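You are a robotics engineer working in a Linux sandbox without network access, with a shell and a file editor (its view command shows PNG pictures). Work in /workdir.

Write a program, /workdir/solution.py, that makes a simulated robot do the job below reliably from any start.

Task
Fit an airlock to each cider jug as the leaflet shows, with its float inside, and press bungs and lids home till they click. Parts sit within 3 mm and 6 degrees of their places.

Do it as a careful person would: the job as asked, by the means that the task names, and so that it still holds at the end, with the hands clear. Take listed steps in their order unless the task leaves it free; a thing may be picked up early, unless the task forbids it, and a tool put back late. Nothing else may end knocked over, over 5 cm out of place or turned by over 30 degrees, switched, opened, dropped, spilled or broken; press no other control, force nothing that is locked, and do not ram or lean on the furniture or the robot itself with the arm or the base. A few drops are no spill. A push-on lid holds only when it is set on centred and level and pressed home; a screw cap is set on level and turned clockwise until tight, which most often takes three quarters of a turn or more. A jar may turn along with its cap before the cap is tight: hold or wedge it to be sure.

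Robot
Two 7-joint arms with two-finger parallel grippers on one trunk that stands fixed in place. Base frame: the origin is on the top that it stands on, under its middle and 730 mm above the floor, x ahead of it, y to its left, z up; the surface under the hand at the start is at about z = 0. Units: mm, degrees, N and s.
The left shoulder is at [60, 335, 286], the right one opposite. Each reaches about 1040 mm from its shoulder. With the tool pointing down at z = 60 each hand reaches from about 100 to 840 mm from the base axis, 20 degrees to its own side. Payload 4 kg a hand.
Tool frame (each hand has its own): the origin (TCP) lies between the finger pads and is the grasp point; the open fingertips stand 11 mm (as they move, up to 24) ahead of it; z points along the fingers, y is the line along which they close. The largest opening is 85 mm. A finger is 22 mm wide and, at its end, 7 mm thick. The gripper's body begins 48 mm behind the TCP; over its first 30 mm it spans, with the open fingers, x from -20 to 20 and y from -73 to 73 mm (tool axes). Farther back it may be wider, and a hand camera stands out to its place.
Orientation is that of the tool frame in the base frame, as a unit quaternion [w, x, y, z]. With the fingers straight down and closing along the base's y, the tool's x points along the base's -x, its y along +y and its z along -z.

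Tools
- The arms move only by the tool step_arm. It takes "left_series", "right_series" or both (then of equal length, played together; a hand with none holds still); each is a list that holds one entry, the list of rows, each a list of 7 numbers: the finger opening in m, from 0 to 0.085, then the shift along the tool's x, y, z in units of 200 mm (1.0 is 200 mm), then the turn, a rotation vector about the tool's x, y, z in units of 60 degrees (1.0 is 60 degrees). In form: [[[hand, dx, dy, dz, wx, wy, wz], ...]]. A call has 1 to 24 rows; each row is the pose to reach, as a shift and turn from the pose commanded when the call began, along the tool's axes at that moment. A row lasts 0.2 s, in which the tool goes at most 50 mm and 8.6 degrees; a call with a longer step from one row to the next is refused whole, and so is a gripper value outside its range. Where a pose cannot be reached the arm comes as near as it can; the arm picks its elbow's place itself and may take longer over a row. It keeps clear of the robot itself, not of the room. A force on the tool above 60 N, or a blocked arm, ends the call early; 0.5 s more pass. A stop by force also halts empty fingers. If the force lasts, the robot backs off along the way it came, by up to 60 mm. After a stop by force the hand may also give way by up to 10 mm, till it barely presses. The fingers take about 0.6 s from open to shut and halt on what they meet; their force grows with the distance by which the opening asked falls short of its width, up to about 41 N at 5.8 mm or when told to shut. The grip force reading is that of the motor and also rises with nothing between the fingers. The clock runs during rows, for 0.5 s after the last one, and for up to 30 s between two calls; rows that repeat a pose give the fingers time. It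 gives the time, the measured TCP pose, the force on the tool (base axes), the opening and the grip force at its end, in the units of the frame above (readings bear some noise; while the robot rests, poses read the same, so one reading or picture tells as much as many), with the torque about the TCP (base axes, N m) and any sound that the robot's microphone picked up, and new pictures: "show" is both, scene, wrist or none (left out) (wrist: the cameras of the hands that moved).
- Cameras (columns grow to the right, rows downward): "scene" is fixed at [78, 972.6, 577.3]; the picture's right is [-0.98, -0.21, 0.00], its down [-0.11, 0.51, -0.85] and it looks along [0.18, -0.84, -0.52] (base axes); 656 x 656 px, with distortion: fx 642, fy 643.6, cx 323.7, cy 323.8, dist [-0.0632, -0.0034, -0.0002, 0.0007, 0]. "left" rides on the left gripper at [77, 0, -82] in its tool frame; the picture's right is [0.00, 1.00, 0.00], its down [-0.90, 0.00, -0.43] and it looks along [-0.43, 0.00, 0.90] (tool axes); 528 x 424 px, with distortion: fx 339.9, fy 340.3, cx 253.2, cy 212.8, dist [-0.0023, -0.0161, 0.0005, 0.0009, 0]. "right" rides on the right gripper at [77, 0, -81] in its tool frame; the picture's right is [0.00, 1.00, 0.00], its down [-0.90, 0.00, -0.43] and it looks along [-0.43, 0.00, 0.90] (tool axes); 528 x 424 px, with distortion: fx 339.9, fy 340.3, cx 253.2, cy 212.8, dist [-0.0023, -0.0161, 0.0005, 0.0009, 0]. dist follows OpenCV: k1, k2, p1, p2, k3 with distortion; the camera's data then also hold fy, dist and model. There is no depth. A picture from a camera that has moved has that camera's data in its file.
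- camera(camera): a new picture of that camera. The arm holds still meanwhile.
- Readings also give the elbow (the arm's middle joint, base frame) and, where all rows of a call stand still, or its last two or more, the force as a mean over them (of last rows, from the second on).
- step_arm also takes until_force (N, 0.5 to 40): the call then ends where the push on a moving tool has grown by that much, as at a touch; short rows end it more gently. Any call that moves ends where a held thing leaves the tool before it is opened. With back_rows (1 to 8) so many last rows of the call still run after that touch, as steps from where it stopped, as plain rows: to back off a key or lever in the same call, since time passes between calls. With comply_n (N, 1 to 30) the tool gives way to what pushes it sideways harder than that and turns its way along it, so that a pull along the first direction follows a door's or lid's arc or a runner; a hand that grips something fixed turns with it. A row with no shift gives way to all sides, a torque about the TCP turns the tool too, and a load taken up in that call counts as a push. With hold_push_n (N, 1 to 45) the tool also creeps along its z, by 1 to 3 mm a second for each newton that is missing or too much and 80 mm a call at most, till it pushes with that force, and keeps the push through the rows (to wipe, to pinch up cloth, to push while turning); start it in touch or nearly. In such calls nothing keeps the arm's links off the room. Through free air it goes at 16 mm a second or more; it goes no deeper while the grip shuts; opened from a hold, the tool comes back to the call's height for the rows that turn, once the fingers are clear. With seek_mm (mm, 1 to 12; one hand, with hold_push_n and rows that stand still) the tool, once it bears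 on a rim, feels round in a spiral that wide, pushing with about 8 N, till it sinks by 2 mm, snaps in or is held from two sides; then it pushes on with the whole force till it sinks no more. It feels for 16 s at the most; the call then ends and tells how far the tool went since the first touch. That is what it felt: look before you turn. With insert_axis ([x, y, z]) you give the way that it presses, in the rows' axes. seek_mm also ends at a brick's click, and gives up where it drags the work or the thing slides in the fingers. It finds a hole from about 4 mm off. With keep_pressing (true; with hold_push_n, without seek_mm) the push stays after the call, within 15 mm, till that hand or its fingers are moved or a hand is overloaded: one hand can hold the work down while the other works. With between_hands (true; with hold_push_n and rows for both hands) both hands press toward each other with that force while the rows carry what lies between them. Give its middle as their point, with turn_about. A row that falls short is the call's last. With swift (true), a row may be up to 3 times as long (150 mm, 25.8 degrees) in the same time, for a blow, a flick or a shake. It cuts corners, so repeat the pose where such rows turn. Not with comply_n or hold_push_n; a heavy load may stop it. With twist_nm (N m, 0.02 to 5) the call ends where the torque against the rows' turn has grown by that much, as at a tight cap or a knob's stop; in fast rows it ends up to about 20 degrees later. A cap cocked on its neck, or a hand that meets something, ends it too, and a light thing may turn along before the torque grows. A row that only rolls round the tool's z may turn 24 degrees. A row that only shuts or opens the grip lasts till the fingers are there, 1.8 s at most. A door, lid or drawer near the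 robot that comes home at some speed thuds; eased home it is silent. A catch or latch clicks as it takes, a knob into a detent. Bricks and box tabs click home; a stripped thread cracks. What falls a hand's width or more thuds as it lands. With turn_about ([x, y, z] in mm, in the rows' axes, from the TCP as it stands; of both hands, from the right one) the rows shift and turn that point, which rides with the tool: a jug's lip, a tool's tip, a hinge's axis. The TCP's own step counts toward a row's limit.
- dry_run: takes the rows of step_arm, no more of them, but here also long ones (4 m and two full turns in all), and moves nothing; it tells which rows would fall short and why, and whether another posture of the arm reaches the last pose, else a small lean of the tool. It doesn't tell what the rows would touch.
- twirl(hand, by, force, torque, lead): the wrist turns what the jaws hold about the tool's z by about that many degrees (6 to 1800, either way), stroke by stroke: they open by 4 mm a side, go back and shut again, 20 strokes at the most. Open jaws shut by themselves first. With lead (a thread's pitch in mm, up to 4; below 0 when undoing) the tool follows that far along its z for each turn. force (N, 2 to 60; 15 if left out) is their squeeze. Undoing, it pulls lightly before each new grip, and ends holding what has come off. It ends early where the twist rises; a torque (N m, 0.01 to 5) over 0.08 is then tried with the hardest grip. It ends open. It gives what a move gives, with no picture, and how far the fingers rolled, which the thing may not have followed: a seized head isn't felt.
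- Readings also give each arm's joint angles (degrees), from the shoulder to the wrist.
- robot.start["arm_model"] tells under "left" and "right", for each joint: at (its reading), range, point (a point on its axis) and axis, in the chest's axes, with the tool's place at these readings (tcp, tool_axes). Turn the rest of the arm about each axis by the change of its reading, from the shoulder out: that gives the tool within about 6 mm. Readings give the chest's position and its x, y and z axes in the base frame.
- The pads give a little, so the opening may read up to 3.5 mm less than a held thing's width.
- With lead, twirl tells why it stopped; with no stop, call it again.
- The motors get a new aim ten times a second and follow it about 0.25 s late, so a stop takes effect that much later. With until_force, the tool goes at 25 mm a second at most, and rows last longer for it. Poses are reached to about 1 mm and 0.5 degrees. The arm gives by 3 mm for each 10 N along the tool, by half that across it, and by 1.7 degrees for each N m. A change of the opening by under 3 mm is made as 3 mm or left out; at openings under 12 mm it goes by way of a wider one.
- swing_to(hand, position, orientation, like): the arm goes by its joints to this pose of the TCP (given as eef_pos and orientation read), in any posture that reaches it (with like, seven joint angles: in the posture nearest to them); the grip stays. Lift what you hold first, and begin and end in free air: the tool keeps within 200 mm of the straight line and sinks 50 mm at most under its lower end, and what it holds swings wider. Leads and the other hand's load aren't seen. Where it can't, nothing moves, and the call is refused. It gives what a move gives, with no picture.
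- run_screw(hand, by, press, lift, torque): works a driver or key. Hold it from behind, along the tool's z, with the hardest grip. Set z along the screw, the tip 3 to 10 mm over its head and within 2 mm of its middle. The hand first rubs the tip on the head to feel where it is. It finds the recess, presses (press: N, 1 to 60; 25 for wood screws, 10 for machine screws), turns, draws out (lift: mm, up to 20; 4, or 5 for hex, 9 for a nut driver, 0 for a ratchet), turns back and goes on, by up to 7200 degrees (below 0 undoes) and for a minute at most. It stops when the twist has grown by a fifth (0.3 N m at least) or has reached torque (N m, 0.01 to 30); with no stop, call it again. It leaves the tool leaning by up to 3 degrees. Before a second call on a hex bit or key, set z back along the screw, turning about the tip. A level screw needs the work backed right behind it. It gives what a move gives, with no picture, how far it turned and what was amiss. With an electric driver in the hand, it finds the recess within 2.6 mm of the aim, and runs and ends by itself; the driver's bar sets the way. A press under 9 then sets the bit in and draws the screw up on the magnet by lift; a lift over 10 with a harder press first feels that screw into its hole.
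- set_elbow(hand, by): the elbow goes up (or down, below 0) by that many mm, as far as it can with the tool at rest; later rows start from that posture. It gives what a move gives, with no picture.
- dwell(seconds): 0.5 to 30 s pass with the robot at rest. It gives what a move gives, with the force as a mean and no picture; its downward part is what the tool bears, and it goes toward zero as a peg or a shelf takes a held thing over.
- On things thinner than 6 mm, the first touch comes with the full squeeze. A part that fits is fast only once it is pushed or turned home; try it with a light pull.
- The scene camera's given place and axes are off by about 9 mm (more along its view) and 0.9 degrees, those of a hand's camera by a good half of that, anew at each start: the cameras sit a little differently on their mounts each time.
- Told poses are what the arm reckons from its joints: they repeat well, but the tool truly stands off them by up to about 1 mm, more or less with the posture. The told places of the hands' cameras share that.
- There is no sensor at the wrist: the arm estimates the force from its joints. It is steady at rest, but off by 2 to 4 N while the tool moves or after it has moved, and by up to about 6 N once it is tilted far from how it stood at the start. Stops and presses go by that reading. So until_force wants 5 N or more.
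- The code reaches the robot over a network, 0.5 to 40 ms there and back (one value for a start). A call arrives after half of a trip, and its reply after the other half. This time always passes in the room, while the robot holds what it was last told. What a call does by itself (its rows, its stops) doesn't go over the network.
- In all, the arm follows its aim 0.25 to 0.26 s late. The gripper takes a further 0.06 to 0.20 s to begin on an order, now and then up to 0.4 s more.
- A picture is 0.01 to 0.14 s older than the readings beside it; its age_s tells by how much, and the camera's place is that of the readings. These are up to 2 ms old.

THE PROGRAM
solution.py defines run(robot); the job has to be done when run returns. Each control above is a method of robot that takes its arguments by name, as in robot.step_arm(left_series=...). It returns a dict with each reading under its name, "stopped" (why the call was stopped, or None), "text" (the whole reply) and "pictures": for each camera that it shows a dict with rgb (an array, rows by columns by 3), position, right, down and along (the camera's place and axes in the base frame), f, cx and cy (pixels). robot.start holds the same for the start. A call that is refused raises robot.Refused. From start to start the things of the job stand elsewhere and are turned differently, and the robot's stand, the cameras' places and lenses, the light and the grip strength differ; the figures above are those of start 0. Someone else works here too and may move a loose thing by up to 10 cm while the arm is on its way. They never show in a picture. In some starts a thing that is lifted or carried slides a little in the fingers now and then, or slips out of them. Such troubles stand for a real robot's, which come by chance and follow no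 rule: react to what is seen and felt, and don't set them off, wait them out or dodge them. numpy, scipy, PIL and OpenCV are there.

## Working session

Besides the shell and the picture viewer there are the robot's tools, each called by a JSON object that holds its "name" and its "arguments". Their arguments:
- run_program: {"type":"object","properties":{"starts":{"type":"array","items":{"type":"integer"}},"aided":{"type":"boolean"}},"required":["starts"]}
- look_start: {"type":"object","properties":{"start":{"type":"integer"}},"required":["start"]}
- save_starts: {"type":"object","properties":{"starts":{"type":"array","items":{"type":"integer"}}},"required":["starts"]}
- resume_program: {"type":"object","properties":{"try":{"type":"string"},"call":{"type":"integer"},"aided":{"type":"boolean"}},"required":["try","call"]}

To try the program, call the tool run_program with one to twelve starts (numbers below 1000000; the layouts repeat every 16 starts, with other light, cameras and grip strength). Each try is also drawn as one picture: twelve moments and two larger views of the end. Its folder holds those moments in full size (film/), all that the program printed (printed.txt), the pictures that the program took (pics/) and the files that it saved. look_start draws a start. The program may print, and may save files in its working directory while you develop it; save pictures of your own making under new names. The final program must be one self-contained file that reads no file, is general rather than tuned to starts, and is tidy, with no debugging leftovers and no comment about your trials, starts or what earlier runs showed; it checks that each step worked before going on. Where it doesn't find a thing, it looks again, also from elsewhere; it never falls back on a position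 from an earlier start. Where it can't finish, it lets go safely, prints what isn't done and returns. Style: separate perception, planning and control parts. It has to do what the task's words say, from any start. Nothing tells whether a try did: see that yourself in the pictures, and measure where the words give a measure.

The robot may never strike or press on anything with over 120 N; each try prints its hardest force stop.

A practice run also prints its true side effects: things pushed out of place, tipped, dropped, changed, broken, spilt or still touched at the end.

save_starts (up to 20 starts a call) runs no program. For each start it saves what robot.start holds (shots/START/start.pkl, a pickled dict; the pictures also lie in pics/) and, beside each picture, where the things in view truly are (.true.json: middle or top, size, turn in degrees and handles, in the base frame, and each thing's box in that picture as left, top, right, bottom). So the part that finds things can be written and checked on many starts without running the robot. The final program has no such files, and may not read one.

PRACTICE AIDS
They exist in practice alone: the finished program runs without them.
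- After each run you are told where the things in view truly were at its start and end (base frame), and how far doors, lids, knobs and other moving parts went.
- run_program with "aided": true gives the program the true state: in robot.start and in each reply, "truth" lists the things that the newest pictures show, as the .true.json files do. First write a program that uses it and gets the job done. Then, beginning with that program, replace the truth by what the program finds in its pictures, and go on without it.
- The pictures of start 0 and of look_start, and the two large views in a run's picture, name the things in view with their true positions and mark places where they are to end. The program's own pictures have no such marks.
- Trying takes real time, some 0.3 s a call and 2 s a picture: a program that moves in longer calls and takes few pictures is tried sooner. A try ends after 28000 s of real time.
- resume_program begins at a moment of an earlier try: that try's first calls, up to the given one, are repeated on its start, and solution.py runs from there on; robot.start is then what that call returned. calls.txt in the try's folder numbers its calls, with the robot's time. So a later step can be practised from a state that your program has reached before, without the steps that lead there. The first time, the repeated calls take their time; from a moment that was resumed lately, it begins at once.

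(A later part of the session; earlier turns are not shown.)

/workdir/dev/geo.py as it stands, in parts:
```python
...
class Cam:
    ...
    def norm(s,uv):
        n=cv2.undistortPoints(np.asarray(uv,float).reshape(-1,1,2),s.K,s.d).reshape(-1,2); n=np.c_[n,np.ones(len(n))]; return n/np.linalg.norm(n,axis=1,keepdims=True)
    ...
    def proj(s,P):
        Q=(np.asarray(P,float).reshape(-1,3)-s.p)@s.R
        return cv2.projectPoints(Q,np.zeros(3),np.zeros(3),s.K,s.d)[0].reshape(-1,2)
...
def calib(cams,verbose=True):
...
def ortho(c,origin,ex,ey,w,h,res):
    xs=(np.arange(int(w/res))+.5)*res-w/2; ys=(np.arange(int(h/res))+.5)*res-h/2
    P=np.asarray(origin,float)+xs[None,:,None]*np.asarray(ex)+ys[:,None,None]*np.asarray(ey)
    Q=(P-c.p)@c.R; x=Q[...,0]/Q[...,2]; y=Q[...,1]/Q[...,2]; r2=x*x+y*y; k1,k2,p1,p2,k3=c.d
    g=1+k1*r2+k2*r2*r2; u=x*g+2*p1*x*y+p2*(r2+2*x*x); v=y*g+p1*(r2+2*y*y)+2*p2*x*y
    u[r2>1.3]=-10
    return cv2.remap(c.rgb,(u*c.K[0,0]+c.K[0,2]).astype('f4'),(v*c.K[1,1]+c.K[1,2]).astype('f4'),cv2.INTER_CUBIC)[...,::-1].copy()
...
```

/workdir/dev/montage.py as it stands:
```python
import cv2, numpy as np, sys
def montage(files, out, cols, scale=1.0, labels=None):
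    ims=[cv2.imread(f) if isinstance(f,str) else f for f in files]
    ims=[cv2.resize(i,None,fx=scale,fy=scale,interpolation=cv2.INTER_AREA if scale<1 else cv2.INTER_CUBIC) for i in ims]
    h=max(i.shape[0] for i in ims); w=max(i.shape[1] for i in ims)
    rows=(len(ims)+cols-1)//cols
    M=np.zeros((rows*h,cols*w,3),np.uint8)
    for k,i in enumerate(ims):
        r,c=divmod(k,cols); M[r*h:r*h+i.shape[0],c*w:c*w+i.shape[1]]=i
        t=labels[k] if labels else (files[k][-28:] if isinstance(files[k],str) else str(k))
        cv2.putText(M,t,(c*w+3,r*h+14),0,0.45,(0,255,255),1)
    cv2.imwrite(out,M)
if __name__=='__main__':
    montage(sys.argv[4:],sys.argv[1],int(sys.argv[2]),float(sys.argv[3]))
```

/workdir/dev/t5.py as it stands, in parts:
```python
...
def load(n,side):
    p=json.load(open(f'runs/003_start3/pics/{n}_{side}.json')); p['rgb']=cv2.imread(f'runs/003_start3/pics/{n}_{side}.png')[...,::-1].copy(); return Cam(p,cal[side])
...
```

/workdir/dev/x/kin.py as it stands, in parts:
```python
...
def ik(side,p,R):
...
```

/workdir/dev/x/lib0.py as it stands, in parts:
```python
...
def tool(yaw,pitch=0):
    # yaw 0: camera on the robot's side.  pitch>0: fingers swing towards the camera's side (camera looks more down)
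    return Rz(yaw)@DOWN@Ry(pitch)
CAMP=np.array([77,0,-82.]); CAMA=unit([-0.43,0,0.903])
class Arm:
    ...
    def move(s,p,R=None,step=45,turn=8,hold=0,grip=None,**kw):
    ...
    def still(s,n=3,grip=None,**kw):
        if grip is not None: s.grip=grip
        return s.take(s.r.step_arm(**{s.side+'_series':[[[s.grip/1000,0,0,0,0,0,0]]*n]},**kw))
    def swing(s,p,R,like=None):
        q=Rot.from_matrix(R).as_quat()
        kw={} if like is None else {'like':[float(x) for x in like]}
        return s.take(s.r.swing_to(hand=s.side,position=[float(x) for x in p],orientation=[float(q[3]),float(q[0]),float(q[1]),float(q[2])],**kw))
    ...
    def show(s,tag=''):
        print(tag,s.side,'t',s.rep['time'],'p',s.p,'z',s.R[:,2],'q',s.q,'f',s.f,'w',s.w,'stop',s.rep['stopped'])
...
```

View /workdir/dev/m0.png

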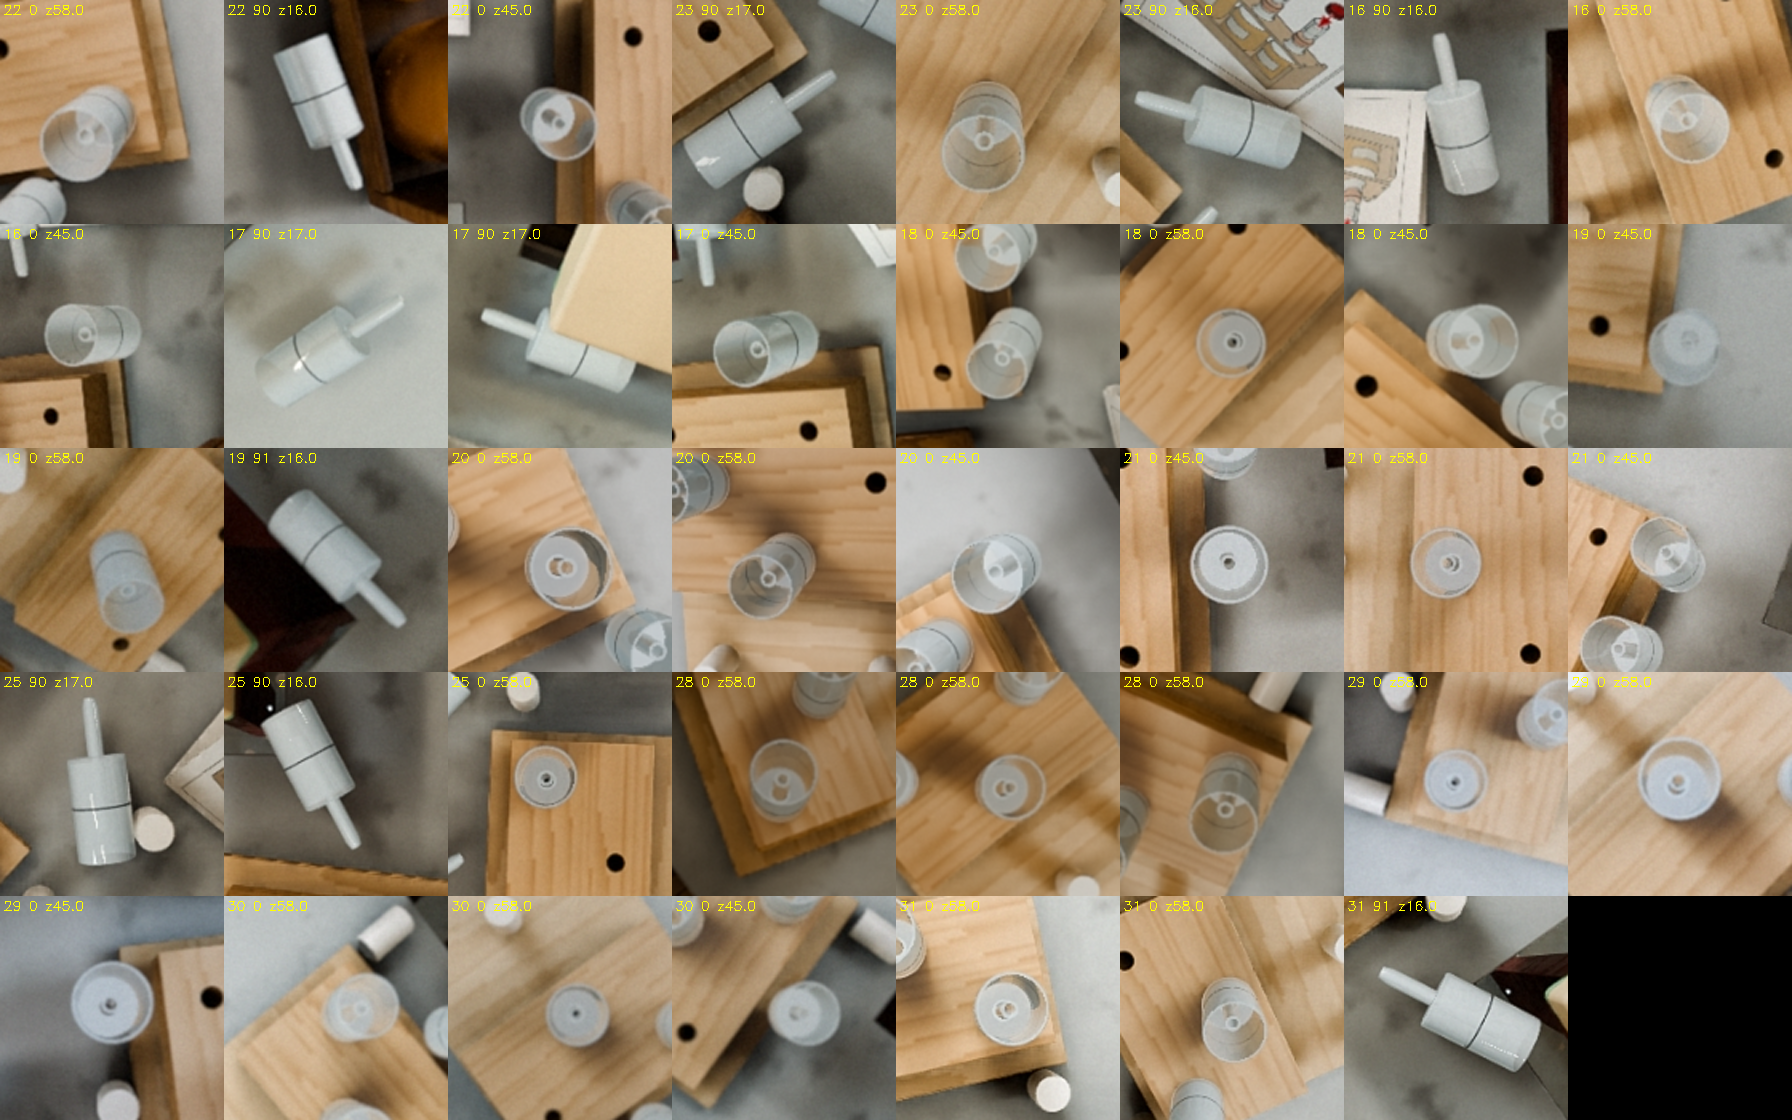

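```bash
cd /workdir; cat > dev/x/e6.py <<'E'
LOG=[]
def run(robot):
    L=Arm(robot,'left'); R=Arm(robot,'right')
    for A in (L,R): A.move([A.p[0],A.p[1],400])
    Rm=tool(-90,-65); p=np.array([330,-60,470.])-Rm@CAMP
    q=ik('right',p,Rm); print(q, Rm@CAMA)
    R.swing(p,Rm,like=q); R.show()
    for yaw,ws in ((-180,(85,)),(-90,(85,50,30,0)),(-135,(0,))):
        p=np.array([330,280,410.]); Rm=tool(yaw); L.swing(p,Rm,like=ik('left',p,Rm))
        for w in ws:
            L.still(6,grip=w); rep=R.still(1,show='wrist'); L.show()
            LOG.append(dict(tag=f'{yaw} {w}',p=L.p.copy(),R=L.R.copy(),w=L.w,pic=rep['pictures']['right']))
    pickle.dump(LOG,open('log.pkl','wb'))
E
cat dev/x/lib0.py dev/x/kin.py dev/x/e6.py > solution.py; python -c "
exec(open('solution.py').read())
for yaw in (-90,90):
  for pit in (-65,65,115):
    Rm=tool(yaw,pit); p=np.array([330,-60,470.])-Rm@CAMP; print(yaw,pit,Rm@CAMA,Rm[:,2],Rm[:,0],ik('right',p,Rm))
"
```

```text
-90 -65 [ 0.   -1.    0.01] [ 0.   -0.91 -0.42] [-0.    0.42 -0.91] [ 58.68  29.22   0.    63.9   45.43 138.59  51.71]
-90 65 [-0.    0.64 -0.77] [-0.    0.91 -0.42] [-0.    0.42  0.91] [  6.61   4.99   0.   126.59 -74.66  68.99 127.25]
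-90 115 [-0.    1.   -0.01] [-0.    0.91  0.42] [ 0.   -0.42  0.91] [  19.64   38.03    0.    136.96 -111.74  113.23  174.87]
90 -65 [0.   1.   0.01] [ 0.    0.91 -0.42] [-0.   -0.42 -0.91] [ 19.64  -2.69   0.   105.6  -68.05  66.96 -86.02]
90 65 [-0.   -0.64 -0.77] [-0.   -0.91 -0.42] [-0.   -0.42  0.91] [  62.04   41.59    0.     67.77   32.61  127.97 -145.87]
90 115 [-0.   -1.   -0.01] [-0.   -0.91  0.42] [0.   0.42 0.91] [  58.68   50.77    0.     91.27   53.36  144.04 -147.  ]
```

```bash
cd /workdir; sed -i 's/Rm=tool(-90,-65)/Rm=tool(90,-65)/' dev/x/e6.py; cat dev/x/lib0.py dev/x/kin.py dev/x/e6.py > solution.py
```

```text
(no output)
```

{"name": "run_program", "arguments": {"starts": [10], "aided": true}}

```text
start 10: the program ran to its end; ended at 46 s after 18 calls; force stops 0; side effects: none; picture: runs/009_start10/film.png
truly, at the start (base frame, mm): cider carrier middle [294.0, 229.0, 76.0], turned -92.0 degrees; airlock body middle [431.0, 624.0, 45.0], turned 138.0 degrees; airlock float middle [260.0, 580.0, 27.0], turned -90.0 degrees; airlock body middle [340.0, 525.0, 58.0], turned -90.0 degrees; airlock float middle [234.0, 425.0, 18.0], turned -76.0 degrees; airlock body middle [438.0, 537.0, 45.0], turned -141.0 degrees; airlock float middle [260.0, 470.0, 27.0], turned -90.0 degrees; bored bung middle [260.0, 10.0, 23.0], turned -90.0 degrees; airlock lid middle [355.0, 10.0, 15.0], turned -90.0 degrees; bored bung middle [295.0, -45.0, 23.0], turned -90.0 degrees; airlock lid middle [418.0, -85.0, 15.0], turned 22.0 degrees; bored bung middle [228.0, -105.0, 23.0], turned 52.0 degrees; airlock lid middle [374.0, -177.0, 6.0], turned 81.0 degrees; bung board middle [320.0, -45.0, 5.0], turned -90.0 degrees; airlock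 board middle [320.0, 525.0, 23.0], turned -90.0 degrees; airlock leaflet middle [540.0, 277.0, 133.0], turned -89.0 degrees
truly, at the end (base frame, mm): cider carrier middle [294.0, 229.0, 76.0], turned -92.0 degrees; airlock body middle [431.0, 624.0, 45.0], turned 138.0 degrees; airlock float middle [260.0, 580.0, 27.0], turned -90.0 degrees; airlock body middle [340.0, 525.0, 58.0], turned -90.0 degrees; airlock float middle [234.0, 425.0, 18.0], turned -76.0 degrees; airlock body middle [438.0, 537.0, 45.0], turned -141.0 degrees; airlock float middle [260.0, 470.0, 27.0], turned -90.0 degrees; bored bung middle [260.0, 10.0, 23.0], turned -90.0 degrees; airlock lid middle [355.0, 10.0, 15.0], turned -90.0 degrees; bored bung middle [295.0, -45.0, 23.0], turned -90.0 degrees; airlock lid middle [418.0, -85.0, 15.0], turned 22.0 degrees; bored bung middle [228.0, -105.0, 23.0], turned 52.0 degrees; airlock lid middle [374.0, -177.0, 6.0], turned 81.0 degrees; airlock leaflet middle [540.0, 277.0, 133.0], turned -89.0 degrees
[ 19.64  -2.69   0.   105.6  -68.05  66.96 -86.02] [0.   1.   0.01]
 right t 13.5 p [330.4  47.2 505.3] z [ 0.    0.91 -0.42] q [ 26.3  -2.9   6.4 105.7 -67.7  66.7 -85.9] f [ 1.3 -1.   0. ] w 85.2 stop None
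 left t 23.1 p [329.7 279.8 409.7] z [ 0. -0. -1.] q [ 10.5  -5.5   0.5  92.8  -0.1  92.6 -10.3] f [1.7 0.2 0.2] w 85.2 stop None
 left t 30.8 p [330.4 280.  409.4] z [ 0. -0. -1.] q [   8.9   -5.4   -1.    92.8   -0.3   92.5 -100.1] f [ 0.1 -0.3  0. ] w 85.2 stop None
 left t 33.6 p [330.4 280.  409.4] z [ 0. -0. -1.] q [   8.9   -5.4   -1.    92.8   -0.3   92.5 -100.1] f [ 0.1 -0.2  0.1] w 50.5 stop None
 left t 36.4 p [330.4 280.  409.4] z [ 0. -0. -1.] q [   8.9   -5.4   -1.    92.8   -0.3   92.5 -100.1] f [ 0.  -0.3  0.1] w 30.5 stop None
 left t 39.5 p [330.3 280.  409.9] z [ 0. -0. -1.] q [   8.9   -5.4   -1.    92.7   -0.3   92.6 -100.1] f [-0.4 -0.4  0. ] w 0.0 stop None
 left t 44.9 p [330.2 279.7 409.5] z [ 0. -0. -1.] q [ 11.8  -5.5   1.3  92.8   0.2  92.5 -55.4] f [ 1.  -0.7 -0.8] w 0.0 stop None
```

```bash
cd /workdir; cat > dev/t6.py <<'E'
import pickle,sys,numpy as np,cv2
sys.path.insert(0,'/workdir/dev')
from montage import montage
from geo import *
L=pickle.load(open('runs/009_start10/log.pkl','rb'))
ims=[]
for l in L[:5]:
    c=Cam(l['pic']); R=l['R']
    ex=R[:,0] if abs(R[0,0])>.5 else R[:,1]
    im=ortho(c,l['p']-R[:,2]*70,ex,R[:,2],260,240,0.45)
    im=np.clip(255*(im/255.)**0.6,0,255).astype('u1')
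    for x in range(-120,121,20): cv2.line(im,(int((x+130)/.45),0),(int((x+130)/.45),im.shape[0]),(0,255,255) if x==0 else (255,160,0),1)
    for z in range(-180,41,20): cv2.line(im,(0,int((z+190)/.45)),(im.shape[1],int((z+190)/.45)),(0,255,255) if z==0 else (255,160,0),1)
    ims.append(im)
ims.append(L[0]['pic']['rgb'][...,::-1].copy())
montage(ims,'dev/m0.png',3,1.0,[l['tag'] for l in L])
E
python dev/t6.py
```

```text
(no output)
```

View /workdir/dev/m0.png

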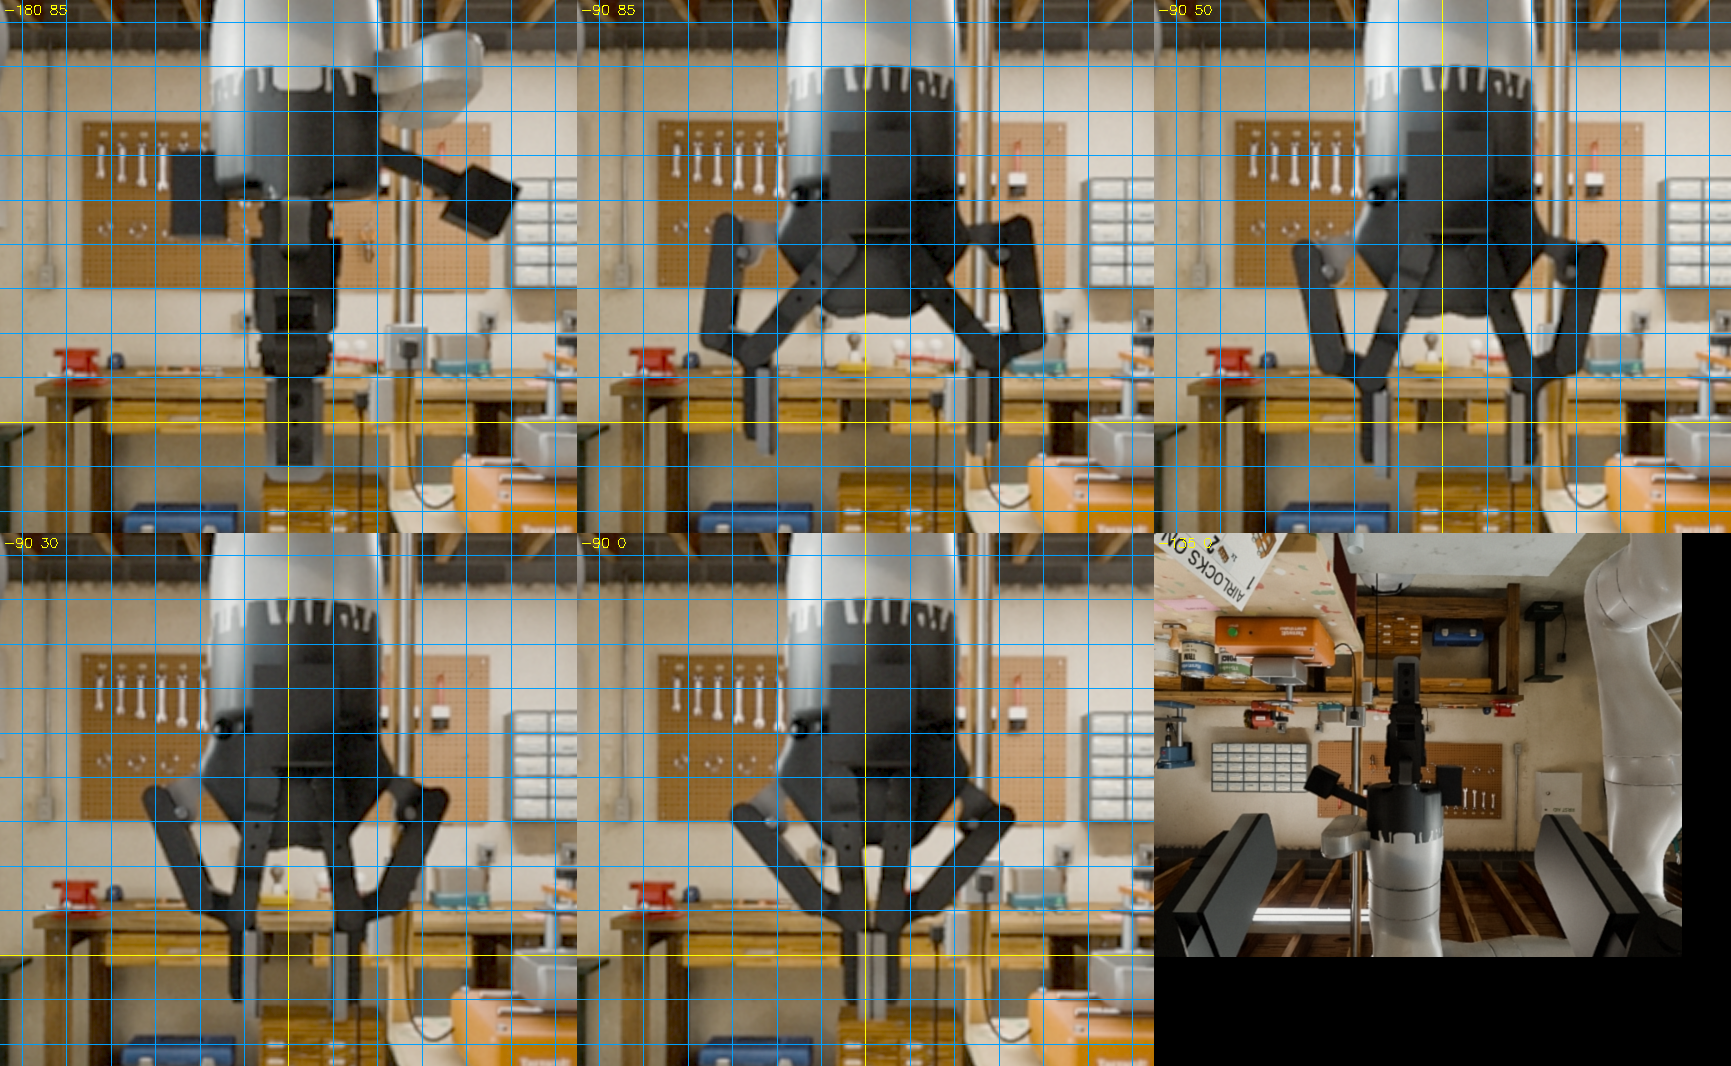

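```bash
cd /workdir
cat > dev/src/00_head.py <<'E'
"""Fit an airlock to each of three cider jugs: bungs, then bodies, then floats, then lids.

The file has five parts: geometry, perception, planning, control and the task itself.
Lengths are in mm, angles in degrees and forces in N, in the robot's base frame.
"""
from dataclasses import dataclass, field, replace

import cv2
import numpy as np
from scipy.ndimage import maximum_filter
from scipy.optimize import least_squares
from scipy.spatial.transform import Rotation

E
cat > dev/src/10_geometry.py <<'E'
# ======================================================================================
# Geometry: poses, solids and the shapes of the things and of the hand
# ======================================================================================

X, Y, Z = np.eye(3)


def vec(*values):
    return np.array(values, float)


def length(v):
    return np.linalg.norm(v, axis=-1)


def unit(v):
    return v / np.maximum(length(v), 1e-9)[..., None]


def angle_between(a, b):
    return float(np.degrees(np.arccos(np.clip(unit(a) @ unit(b), -1, 1))))


def rotation(rotvec):
    return Rotation.from_rotvec(rotvec, degrees=True).as_matrix()


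def rotvec_of(matrix):
    return Rotation.from_matrix(matrix).as_rotvec(degrees=True)


def heading(degrees):
    """The level unit vector at this angle from the base's x."""
    return vec(np.cos(np.radians(degrees)), np.sin(np.radians(degrees)), 0)


def axes_along(z, x_hint=None):
    """Axes (as columns) with this z, and x as near to the hint as it can be."""
    z = unit(z)
    if x_hint is None:
        x_hint = X if abs(z[0]) < 0.9 else Y
    x = unit(x_hint - z * (x_hint @ z))
    return np.stack([x, np.cross(z, x), z], axis=1)


def turn_onto(a, b):
    """The least rotation that takes direction a to direction b."""
    return rotation(unit(np.cross(a, b)) * angle_between(a, b))


@dataclass(frozen=True, eq=False)
class Pose:
    p: np.ndarray
    R: np.ndarray = field(default_factory=lambda: np.eye(3))

    def __matmul__(self, other):
        return Pose(self.p + self.R @ other.p, self.R @ other.R)

    @property
    def z(self):
        return self.R[:, 2]

    def inverse(self):
        return Pose(-self.R.T @ self.p, self.R.T)

    def outer(self, points):
        """Points given in this frame, in the frame around it."""
        return points @ self.R.T + self.p

    def inner(self, points):
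        """Points given in the frame around this one, in this frame."""
        return (points - self.p) @ self.R

    def shifted(self, shift):
        return Pose(self.p + shift, self.R)

    def turned(self, matrix, about):
        return Pose(about + matrix @ (self.p - about), matrix @ self.R)


@dataclass(frozen=True, eq=False)
class Solid:
    """A box with these half sizes, or with round=True the cylinder about z within it."""
    pose: Pose
    half: np.ndarray
    round: bool = False

    def distance(self, points):
        local = np.abs(self.pose.inner(points))
        if self.round:
            gap = np.stack([length(local[..., :2]), local[..., 2]], axis=-1) - self.half[1:]
        else:
            gap = local - self.half
        return length(np.maximum(gap, 0)) + np.minimum(gap.max(axis=-1), 0)

    def placed(self, pose):
        return replace(self, pose=pose @ self.pose)

    def corners(self):
        signs = np.array([[x, y, z] for x in (-1, 1) for y in (-1, 1) for z in (-1, 1)])
        return self.pose.outer(signs * self.half)


def box(x, y, z):
    """The box that spans these three ranges."""
    spans = np.array([x, y, z], float)
    return Solid(Pose(spans.mean(axis=1)), np.ptp(spans, axis=1) / 2)


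def cylinder(radius, z, x=0, y=0):
    return replace(box((x - radius, x + radius), (y - radius, y + radius), z), round=True)


E
cat > dev/t7.py <<'E'
import pickle,sys,glob,numpy as np,cv2
sys.path.insert(0,'/workdir/dev')
from geo import *
for f in sorted(glob.glob('runs/00[78]*/log.pkl'))[:4]:
    D=pickle.load(open(f,'rb'))
    for side in ('left','right'):
        L=[l for l in D['log'] if l['side']==side]
        M=np.array([l['R'].T@(np.array(l['pic']['position'])-l['p']) for l in L])
        A=np.vstack([np.c_[l['R'],np.eye(3)] for l in L]); b=np.hstack([np.array(l['pic']['position'])-l['p'] for l in L])
        x=np.linalg.lstsq(A,b,rcond=None)[0]
        Rr=np.array([Rot.from_matrix(l['R'].T@Cam(l['pic']).R0).as_matrix()[:,2] for l in L])
        print(f,side,x,(A@x-b).std(),Rr.mean(0)*100,Rr.std(0)*100,L[0]['pic']['f'],L[0]['pic']['cx'],L[0]['pic']['cy'],L[0]['pic']['dist'])
print(L[0]['pic'].keys(),L[0]['pic']['right'],L[0]['pic']['position'],D['start']['left_orientation'],D['start']['left_eef_pos'],D['start']['arm_model'],D['start'].keys())
E
python dev/t7.py
```

```text
runs/007_start22/log.pkl left [ 76.91   0.09 -81.55  -0.    -0.13   0.4 ] 0.1296578373037964 [-43.02   0.    90.27] [0.1  0.1  0.05] 339.9 253.2 212.8 [-0.   -0.02  0.    0.    0.  ]
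runs/007_start22/log.pkl right [ 76.86  -0.03 -81.5    0.76  -0.16   0.  ] 0.14595833363010197 [-43.03  -0.03  90.27] [0.12 0.07 0.06] 339.9 253.2 212.8 [-0.   -0.02  0.    0.    0.  ]
runs/007_start23/log.pkl left [ 76.77   0.02 -81.06   0.13  -0.14   1.02] 0.16157516931500926 [-43.01  -0.01  90.28] [0.08 0.12 0.04] 339.9 253.2 212.8 [-0.   -0.02  0.    0.    0.  ]
runs/007_start23/log.pkl right [ 76.83  -0.04 -81.22   0.94   0.18   0.29] 0.17963388366272098 [-43.03   0.01  90.27] [0.09 0.09 0.04] 339.9 253.2 212.8 [-0.   -0.02  0.    0.    0.  ]
runs/008_start16/log.pkl left [ 76.85   0.04 -81.29  -0.07  -0.18   0.73] 0.14590802340147102 [-43.02  -0.07  90.28] [0.08 0.11 0.04] 339.9 253.2 212.8 [-0.   -0.02  0.    0.    0.  ]
runs/008_start16/log.pkl right [ 76.87  -0.04 -81.46   0.6   -0.41   0.05] 0.14880056462205002 [-43.01  -0.    90.28] [0.09 0.14 0.04] 339.9 253.2 212.8 [-0.   -0.02  0.    0.    0.  ]
runs/008_start17/log.pkl left [ 76.9    0.07 -81.44  -0.12   0.22   0.68] 0.1402154227478067 [-43.01  -0.02  90.28] [0.14 0.19 0.07] 339.9 253.2 212.8 [-0.   -0.02  0.    0.    0.  ]
runs/008_start17/log.pkl right [ 76.86  -0.04 -81.38  -0.95  -0.37   0.15] 0.14953336983948975 [-43.12  -0.03  90.23] [0.14 0.18 0.07] 339.9 253.2 212.8 [-0.   -0.02  0.    0.    0.  ]
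dict_keys(['position', 'right', 'down', 'along', 'f', 'cx', 'cy', 'fy', 'dist', 'model', 'age_s', 'rgb']) [ 0.5   0.87 -0.01] [299.1 219.1 439.8] [0.0, 0.001, 1.0, 0.0] [431.5, 600.0, 305.9] {'left': {'at': [-22.36, 21.38, 20.59, 81.07, -7.52, 78.89, -136.87], 'range': [[-175.0, 175.0], [-126.0, 126.0], [-175.0, 175.0], [2.0, 145.0], [-175.0, 175.0], [-117.0, 117.0], [-175.0, 175.0]], 'point': [[60.0, 330.0, -128.3], [58.0, 335.0, 0.0], [126.4, 370.0, 195.9], [201.6, 394.5, 391.0], [355.1, 529.5, 350.1], [431.1, 600.4, 329.7], [431.3, 600.3, 162.2]], 'axis': [[0.0, 0.0, -1.0], [-0.3804, 0.9248, 0.0], [0.3371, 0.1387, 0.9312], [-0.6591, 0.7411, 0.1282], [0.7165, 0.6705, -0.1926], [-0.6833, 0.7301, -0.0002], [0.0002, 0.0, -1.0]], 'slides': [False, False, False, False, False, False, False], 'tcp': [431.3, 600.3, 20.2], 'tool_axes': [[-1.0, 0.0005, -0.0002], [0.0005, 1.0, 0.0], [0.0002, 0.0, -1.0]]}, 'right': {'at': [49.05, 22.63, 1.37, 73.9, -0.52, 83.47, 132.25], 'range': [[-175.0, 175.0], [-126.0, 126.0], [-175.0, 175.0], [2.0, 145.0], [-175.0, 175.0], [-117.0, 117.0], [-175.0, 175.0]], 'point': [[60.0, -330.0, -128.3], [64.1, -333.5, 0.0], [121.9, -276.5, 194.2], [170.3, -211.1, 388.3], [304.8, -53.6, 364.6], [375.5, 24.4, 352.5], [375.4, 24.5, 185.1]], 'axis': [[0.0, 0.0, 1.0], [-0.7553, 0.6553, 0.0], [-0.2522, -0.2907, -0.923], [-0.7407, 0.6718, -0.0092], [-0.6682, -0.7352, 0.1136], [-0.74, 0.6726, -0.0001], [-0.0001, 0.0, 1.0]], 'slides': [False, False, False, False, False, False, False], 'tcp': [375.4, 24.5, 43.0], 'tool_axes': [[-1.0, 0.0004, -0.0001], [0.0004, 1.0, 0.0], [0.0001, 0.0, -1.0]]}} dict_keys(['stopped', 'text', 'time', 'left_eef_pos', 'left_orientation', 'left_ft_force', 'left_torque', 'left_gripper_width', 'left_finger_force', 'left_joint angles', 'left_elbow',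 'right_eef_pos', 'right_orientation', 'right_ft_force', 'right_torque', 'right_gripper_width', 'right_finger_force', 'right_joint angles', 'right_elbow', 'chest position', 'chest axes', 'truth', 'pictures', 'arm_model'])
```

```bash
cd /workdir; cat > dev/t8.py <<'E'
import pickle,sys,glob,numpy as np,cv2,time
sys.path.insert(0,'/workdir/dev')
from geo import *
np.set_printoptions(precision=3)
sift=cv2.SIFT_create(contrastThreshold=0.015,enable_precise_upscale=True)
for f in sorted(glob.glob('runs/00[78]*/log.pkl'))[:7]:
    D=pickle.load(open(f,'rb'))
    print(f,D['start']['pictures']['scene']['f'],D['start']['pictures']['left']['f'])
    for side in ('left','right'):
      for tags in (('survey',),('survey','close')):
        cams=[Cam(l['pic']) for l in D['log'] if l['side']==side and l['tag'] in tags]
        F=[]
        for c in cams:
            k,d=sift.detectAndCompute(cv2.cvtColor(c.rgb,cv2.COLOR_RGB2GRAY),None); F.append((np.array([x.pt for x in k]),d))
        I=[];J=[];A=[];B=[]; bf=cv2.BFMatcher()
        for i in range(len(cams)):
            for j in range(i):
                m=[a for a,b in bf.knnMatch(F[i][1],F[j][1],k=2) if a.distance<0.75*b.distance]
                if len(m)<8: continue
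                ua=F[i][0][[x.queryIdx for x in m]]; ub=F[j][0][[x.trainIdx for x in m]]
                ok=np.linalg.norm(ua-ub,axis=1)>3
                A.append(cams[i].norm(ua)[ok]); B.append(cams[j].norm(ub)[ok]); I+= [i]*ok.sum(); J+=[j]*ok.sum()
        A=np.vstack(A);B=np.vstack(B);I=np.array(I);J=np.array(J); A/=A[:,2:];B/=B[:,2:]
        R0=np.array([c.R0 for c in cams]); P0=np.array([c.p0 for c in cams])
        def lens(A,x):
            if len(x)==6: return A
            r2=(A[:,:2]**2).sum(1,keepdims=True); return np.c_[A[:,:2]*(1+x[6]/100+x[7]/100*r2)+x[8:10]/340,A[:,2]]
        def res(x):
            Dm=Rot.from_rotvec(x[3:6],degrees=True).as_matrix(); R=R0@Dm; P=P0+R0@x[:3]
            a,b=np.einsum('nij,nj->ni',R[I],lens(A,x)),np.einsum('nij,nj->ni',R[J],lens(B,x)); t=P[J]-P[I]; na=np.cross(t,b); nb=np.cross(t,a)
            return 340*np.sum(a*na,1)/np.sqrt(np.sum(na*na,1)+np.sum(nb*nb,1))
        for n in (6,10):
            x=np.zeros(n)
            for sc in (5,2,0.7,0.4):
                r=least_squares(lambda x:np.r_[res(x),x/np.array([5,5,5,.5,.5,.5,2,2,5,5])[:n]*sc],x,loss='cauchy',f_scale=sc); x=r.x
            e=res(x); ok=np.abs(e)<1
            print(' ',side,len(tags),ok.sum(),'rms %.3f'%e[ok].std(),x,'sd',np.sqrt(np.diag(np.linalg.inv(r.jac.T@r.jac)))*e[ok].std() if n==10 or len(tags)==1 else '')
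E
python dev/t8.py
```

```text
runs/007_start22/log.pkl 607.9 339.9
  left 1 766 rms 0.393 [ 5.232 -3.817 -9.261 -0.096  0.154  0.269] sd [0.216 0.223 0.359 0.03  0.026 0.016]
  left 1 1850 rms 0.009 [      -0.           0.    -3312613.461        0.          -0.          -0.         -99.994       -0.005       -0.004       -0.   ] sd [    0.114     0.114 75746.616     0.01      0.01      0.011     0.001     0.001     0.058     0.058]
  left 2 2157 rms 0.393 [ 5.497 -3.734 -9.722 -0.083  0.12   0.251] sd 
  left 2 5242 rms 0.005 [      -0.           0.    -5143792.901       -0.          -0.           0.         -99.996       -0.005       -0.002        0.   ] sd [    0.069     0.069 70729.67      0.006     0.006     0.007     0.        0.        0.035     0.035]
  right 1 1003 rms 0.307 [ 0.409 -0.038  1.46   0.413  0.314  0.087] sd [0.108 0.173 0.297 0.018 0.011 0.008]
  right 1 1597 rms 0.010 [       0.          -0.    -3858058.062        0.          -0.          -0.         -99.99        -0.013       -0.004       -0.002] sd [    0.125     0.125 96736.744     0.011     0.011     0.012     0.001     0.001     0.064     0.064]
  right 2 2048 rms 0.367 [0.504 0.168 1.679 0.452 0.308 0.104] sd 
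  right 2 2044 rms 0.357 [ 0.458  0.192 -0.027  0.412  0.284  0.105 -0.53   0.045  0.167 -0.268] sd [0.072 0.085 0.281 0.028 0.022 0.007 0.063 0.097 0.151 0.195]
runs/007_start23/log.pkl 645.8 339.9
  left 1 964 rms 0.314 [ 9.07  -3.993 -0.082 -0.055  0.349 -0.61 ] sd [0.081 0.141 0.231 0.017 0.01  0.009]
  left 1 1847 rms 0.016 [  140038.151   121908.141 -1732650.797        3.823       -4.449        0.         -99.988       -0.015       -0.97        -1.139] sd [ 3282.695  2852.699 40499.45      0.038     0.037     0.02      0.001     0.002     0.212     0.217]
  left 2 2429 rms 0.369 [ 8.995 -4.384 -0.383 -0.114  0.355 -0.584] sd 
  left 2 5783 rms 0.005 [      -0.           0.    -6751849.223        0.          -0.          -0.         -99.997       -0.003       -0.          -0.   ] sd [    0.064     0.064 86448.198     0.006     0.006     0.006     0.        0.        0.033     0.033]
  right 1 626 rms 0.393 [-0.472  2.009 10.134 -0.043 -0.453  0.187] sd [0.237 0.308 0.419 0.035 0.027 0.014]
  right 1 1443 rms 0.011 [      -0.           0.    -3793349.376        0.          -0.          -0.         -99.991       -0.01        -0.004       -0.001] sd [     0.132      0.132 100150.275      0.011      0.011      0.013      0.001      0.001      0.067      0.067]
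  right 2 1496 rms 0.407 [-1.595  1.431 10.019 -0.113 -0.332  0.169] sd 
  right 2 3356 rms 0.007 [      -0.          -0.    -5643183.533        0.          -0.          -0.         -99.995       -0.005       -0.002       -0.   ] sd [    0.086     0.086 97261.776     0.007     0.007     0.009     0.        0.001     0.044     0.044]
runs/008_start16/log.pkl 567.9 339.9
  left 1 676 rms 0.407 [ 0.171 -1.434 -4.795 -0.514  0.352  0.2  ] sd [0.231 0.206 0.417 0.028 0.028 0.02 ]
  left 1 1944 rms 0.009 [       0.           0.    -3665038.931       -0.          -0.          -0.         -99.994       -0.006       -0.004        0.   ] sd [    0.111     0.111 81809.073     0.01      0.01      0.011     0.        0.001     0.057     0.057]
  left 2 1729 rms 0.426 [-0.48  -1.776 -2.587 -0.551  0.414  0.169] sd 
  left 2 5250 rms 0.005 [       0.          -0.    -5458210.856       -0.          -0.          -0.         -99.997       -0.003       -0.001        0.   ] sd [    0.068     0.068 74091.808     0.006     0.006     0.007     0.        0.        0.035     0.035]
  right 1 822 rms 0.318 [-4.841  4.64   1.505 -1.072  0.172 -0.087] sd [0.144 0.214 0.292 0.022 0.015 0.009]
  right 1 1350 rms 0.011 [      -0.           0.    -3528286.053        0.          -0.          -0.         -99.988       -0.015       -0.004       -0.001] sd [    0.136     0.136 96128.967     0.012     0.012     0.014     0.001     0.002     0.069     0.069]
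  right 2 1961 rms 0.348 [-5.046  4.475  1.638 -1.091  0.196 -0.103] sd 
  right 2 1962 rms 0.348 [-5.072  4.457  0.848 -1.072  0.192 -0.101 -0.178 -0.106  0.042  0.119] sd [0.074 0.078 0.277 0.027 0.021 0.007 0.066 0.082 0.141 0.186]
runs/008_start17/log.pkl 677.3 339.9
  left 1 807 rms 0.323 [ 3.324 -1.781  4.715  0.018 -0.24   0.342] sd [0.108 0.156 0.237 0.021 0.014 0.011]
  left 1 1969 rms 0.009 [      -0.           0.    -3583287.168       -0.          -0.          -0.         -99.994       -0.007       -0.005        0.   ] sd [    0.111     0.111 79510.283     0.01      0.01      0.011     0.        0.001     0.057     0.057]
  left 2 1946 rms 0.368 [ 3.349 -1.644  2.957  0.032 -0.235  0.373] sd 
  left 2 4846 rms 0.006 [       0.           0.    -5517210.248       -0.          -0.           0.         -99.996       -0.004       -0.002        0.001] sd [    0.071     0.071 78526.754     0.006     0.006     0.007     0.        0.        0.036     0.036]
  right 1 639 rms 0.382 [ 0.17  -3.389  4.132 -0.069  0.176  0.036] sd [0.247 0.304 0.513 0.031 0.026 0.015]
  right 1 1344 rms 0.011 [      -0.           0.    -3762711.203        0.          -0.          -0.         -99.989       -0.016       -0.005       -0.002] sd [     0.136      0.136 102428.896      0.012      0.012      0.014      0.001      0.001      0.069      0.069]
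  right 2 1587 rms 0.426 [-0.517 -2.975  3.29  -0.035  0.236  0.039] sd 
  right 2 3788 rms 0.006 [       0.           0.    -5785472.389        0.          -0.           0.         -99.994       -0.008       -0.002       -0.001] sd [    0.08      0.08  93169.15      0.007     0.007     0.008     0.        0.        0.041     0.041]
runs/008_start18/log.pkl 823.9 339.9
  left 1 1064 rms 0.300 [-1.981 -4.203  0.746 -0.479  0.184  0.28 ] sd [0.112 0.108 0.202 0.014 0.013 0.008]
  left 1 1988 rms 0.015 [  132085.791   113224.149 -1534031.285        0.06        -4.767       -0.002      -99.985       -0.014       -0.903      -24.637] sd [ 2992.781  2552.958 34776.884     0.02      0.036     0.019     0.001     0.002     0.202     0.16 ]
  left 2 3161 rms 0.325 [-1.982 -4.194 -0.017 -0.49   0.176  0.273] sd 
  left 2 5529 rms 0.005 [       0.          -0.    -4787981.425       -0.          -0.          -0.         -99.994       -0.006       -0.002        0.   ] sd [    0.067     0.067 64476.215     0.006     0.006     0.007     0.        0.        0.034     0.034]
  right 1 669 rms 0.380 [0.416 9.244 6.129 0.471 0.288 0.194] sd [0.232 0.325 0.457 0.033 0.025 0.014]
  right 1 1277 rms 0.011 [      -0.          -0.    -3678538.081        0.          -0.          -0.         -99.99        -0.013       -0.006       -0.001] sd [     0.14       0.14  103406.759      0.012      0.012      0.014      0.001      0.001      0.071      0.071]
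  right 2 1614 rms 0.410 [-0.082  8.352  6.5    0.387  0.338  0.205] sd 
  right 2 1619 rms 0.408 [-0.132  8.432  5.371  0.458  0.23   0.206 -0.294  0.054  0.715  0.453] sd [0.112 0.128 0.383 0.035 0.03  0.011 0.09  0.154 0.208 0.247]
runs/008_start19/log.pkl 817.7 339.9
  left 1 809 rms 0.374 [-0.366  0.882 -1.09   0.422 -0.718  0.283] sd [0.2   0.186 0.331 0.025 0.023 0.014]
  left 1 1732 rms 0.017 [  126962.071   107108.884 -1477385.147        0.061       -4.758       -0.001      -99.987       -0.013       -0.904      -24.188] sd [ 3102.836  2612.417 36026.109     0.021     0.038     0.021     0.001     0.002     0.219     0.152]
  left 2 2135 rms 0.397 [-0.842  0.634 -0.297  0.393 -0.67   0.248] sd 
  left 2 4541 rms 0.006 [      -0.          -0.    -4842214.329       -0.          -0.           0.         -99.995       -0.004       -0.002        0.   ] sd [    0.074     0.074 71897.101     0.006     0.006     0.007     0.        0.        0.038     0.038]
  right 1 622 rms 0.420 [-2.919  0.899  4.441 -0.483 -0.265 -0.253] sd [0.241 0.429 0.613 0.043 0.026 0.02 ]
  right 1 1273 rms 0.011 [      -0.          -0.    -3596665.911        0.          -0.          -0.         -99.988       -0.019       -0.005       -0.   ] sd [     0.14       0.14  101001.422      0.012      0.012      0.014      0.001      0.001      0.071      0.071]
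  right 2 1521 rms 0.441 [-4.115  1.597  3.909 -0.414 -0.151 -0.297] sd 
  right 2 1527 rms 0.436 [-4.474  1.71   1.882 -0.413 -0.301 -0.296 -0.532  0.123  1.22  -0.009] sd [0.13  0.146 0.543 0.048 0.035 0.014 0.103 0.17  0.242 0.334]
runs/008_start20/log.pkl 629.6 339.9
  left 1 1028 rms 0.293 [-0.204 -4.733 -1.75  -0.523  0.205 -0.026] sd [0.089 0.117 0.213 0.014 0.011 0.008]
  left 1 2096 rms 0.015 [  152910.995   138411.654 -1783887.452        4.253       -4.736        0.         -99.991       -0.008       -0.908       -1.017] sd [ 3382.163  3046.246 39508.292     0.038     0.035     0.019     0.001     0.002     0.198     0.201]
  left 2 2720 rms 0.356 [-0.333 -5.052 -1.561 -0.557  0.227  0.049] sd 
  left 2 2721 rms 0.351 [-0.377 -5.276 -2.181 -0.487  0.178  0.05  -0.235  0.001  0.348  0.664] sd [0.058 0.077 0.192 0.022 0.019 0.007 0.052 0.081 0.124 0.161]
  right 1 1110 rms 0.304 [ -0.728   5.771 -10.381   0.253  -0.515   0.417] sd [0.12  0.187 0.287 0.018 0.012 0.009]
  right 1 1866 rms 0.009 [       0.           0.    -4266231.06         0.          -0.           0.         -99.991       -0.01        -0.004       -0.002] sd [    0.115     0.115 98445.753     0.01      0.01      0.012     0.        0.001     0.059     0.059]
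  right 2 2519 rms 0.353 [ -1.128   6.608 -12.153   0.322  -0.478   0.402] sd 
  right 2 2523 rms 0.351 [ -1.177   6.753 -13.466   0.309  -0.534   0.404  -0.267  -0.215   0.401  -0.195] sd [0.074 0.092 0.283 0.024 0.02  0.007 0.06  0.084 0.133 0.17 ]
```

```bash
cd /workdir; cat > dev/t9.py <<'E'
import pickle,sys,glob,numpy as np,cv2,time
sys.path.insert(0,'/workdir/dev')
from geo import *
from montage import montage
ims=[]
for f,side in (('runs/008_start18/log.pkl','left'),('runs/008_start16/log.pkl','right')):
    D=pickle.load(open(f,'rb'))
    L=[l for l in D['log'] if l['side']==side]
    cams=[Cam(l['pic']) for l in L]; calib(cams)
    med=np.median([c.rgb for c in cams],0).astype('u1')[...,::-1]
    med=np.clip(255*(med/255.)**0.6,0,255).astype('u1')
    S=4; im=cv2.resize(med[260:],None,fx=S,fy=S,interpolation=cv2.INTER_CUBIC)
    l=L[0]; h=l['w']/2; print(h)
    for s in (1,-1):
        C=np.array([[x,s*y,z] for x in(-11,11) for y in (h,h+7.5) for z in(-26.5,11)])
        u=(cams[0].proj(l['p']+C@l['R'].T)-[0,260]+.5)*S-.5
        for i in range(8):
            for j in (1,2,4):
                if not i&j: cv2.line(im,tuple(np.round(u[i]*16).astype(int)),tuple(np.round(u[i|j]*16).astype(int)),(0,255,0),1,cv2.LINE_AA,4)
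    ims.append(im)
montage(ims,'dev/m0.png',1,0.9)
E
python dev/t9.py
```

```text
n 5331 inl 3043 rms 0.3130287241392538 x [-2.05 -4.2   0.02 -0.49  0.18  0.27] sd [0.06 0.07 0.1  0.01 0.01 0.01]
42.6
n 3458 inl 1986 rms 0.338624607721976 x [-5.04  4.48  1.62 -1.09  0.2  -0.1 ] sd [0.07 0.08 0.15 0.01 0.01 0.01]
42.6
```

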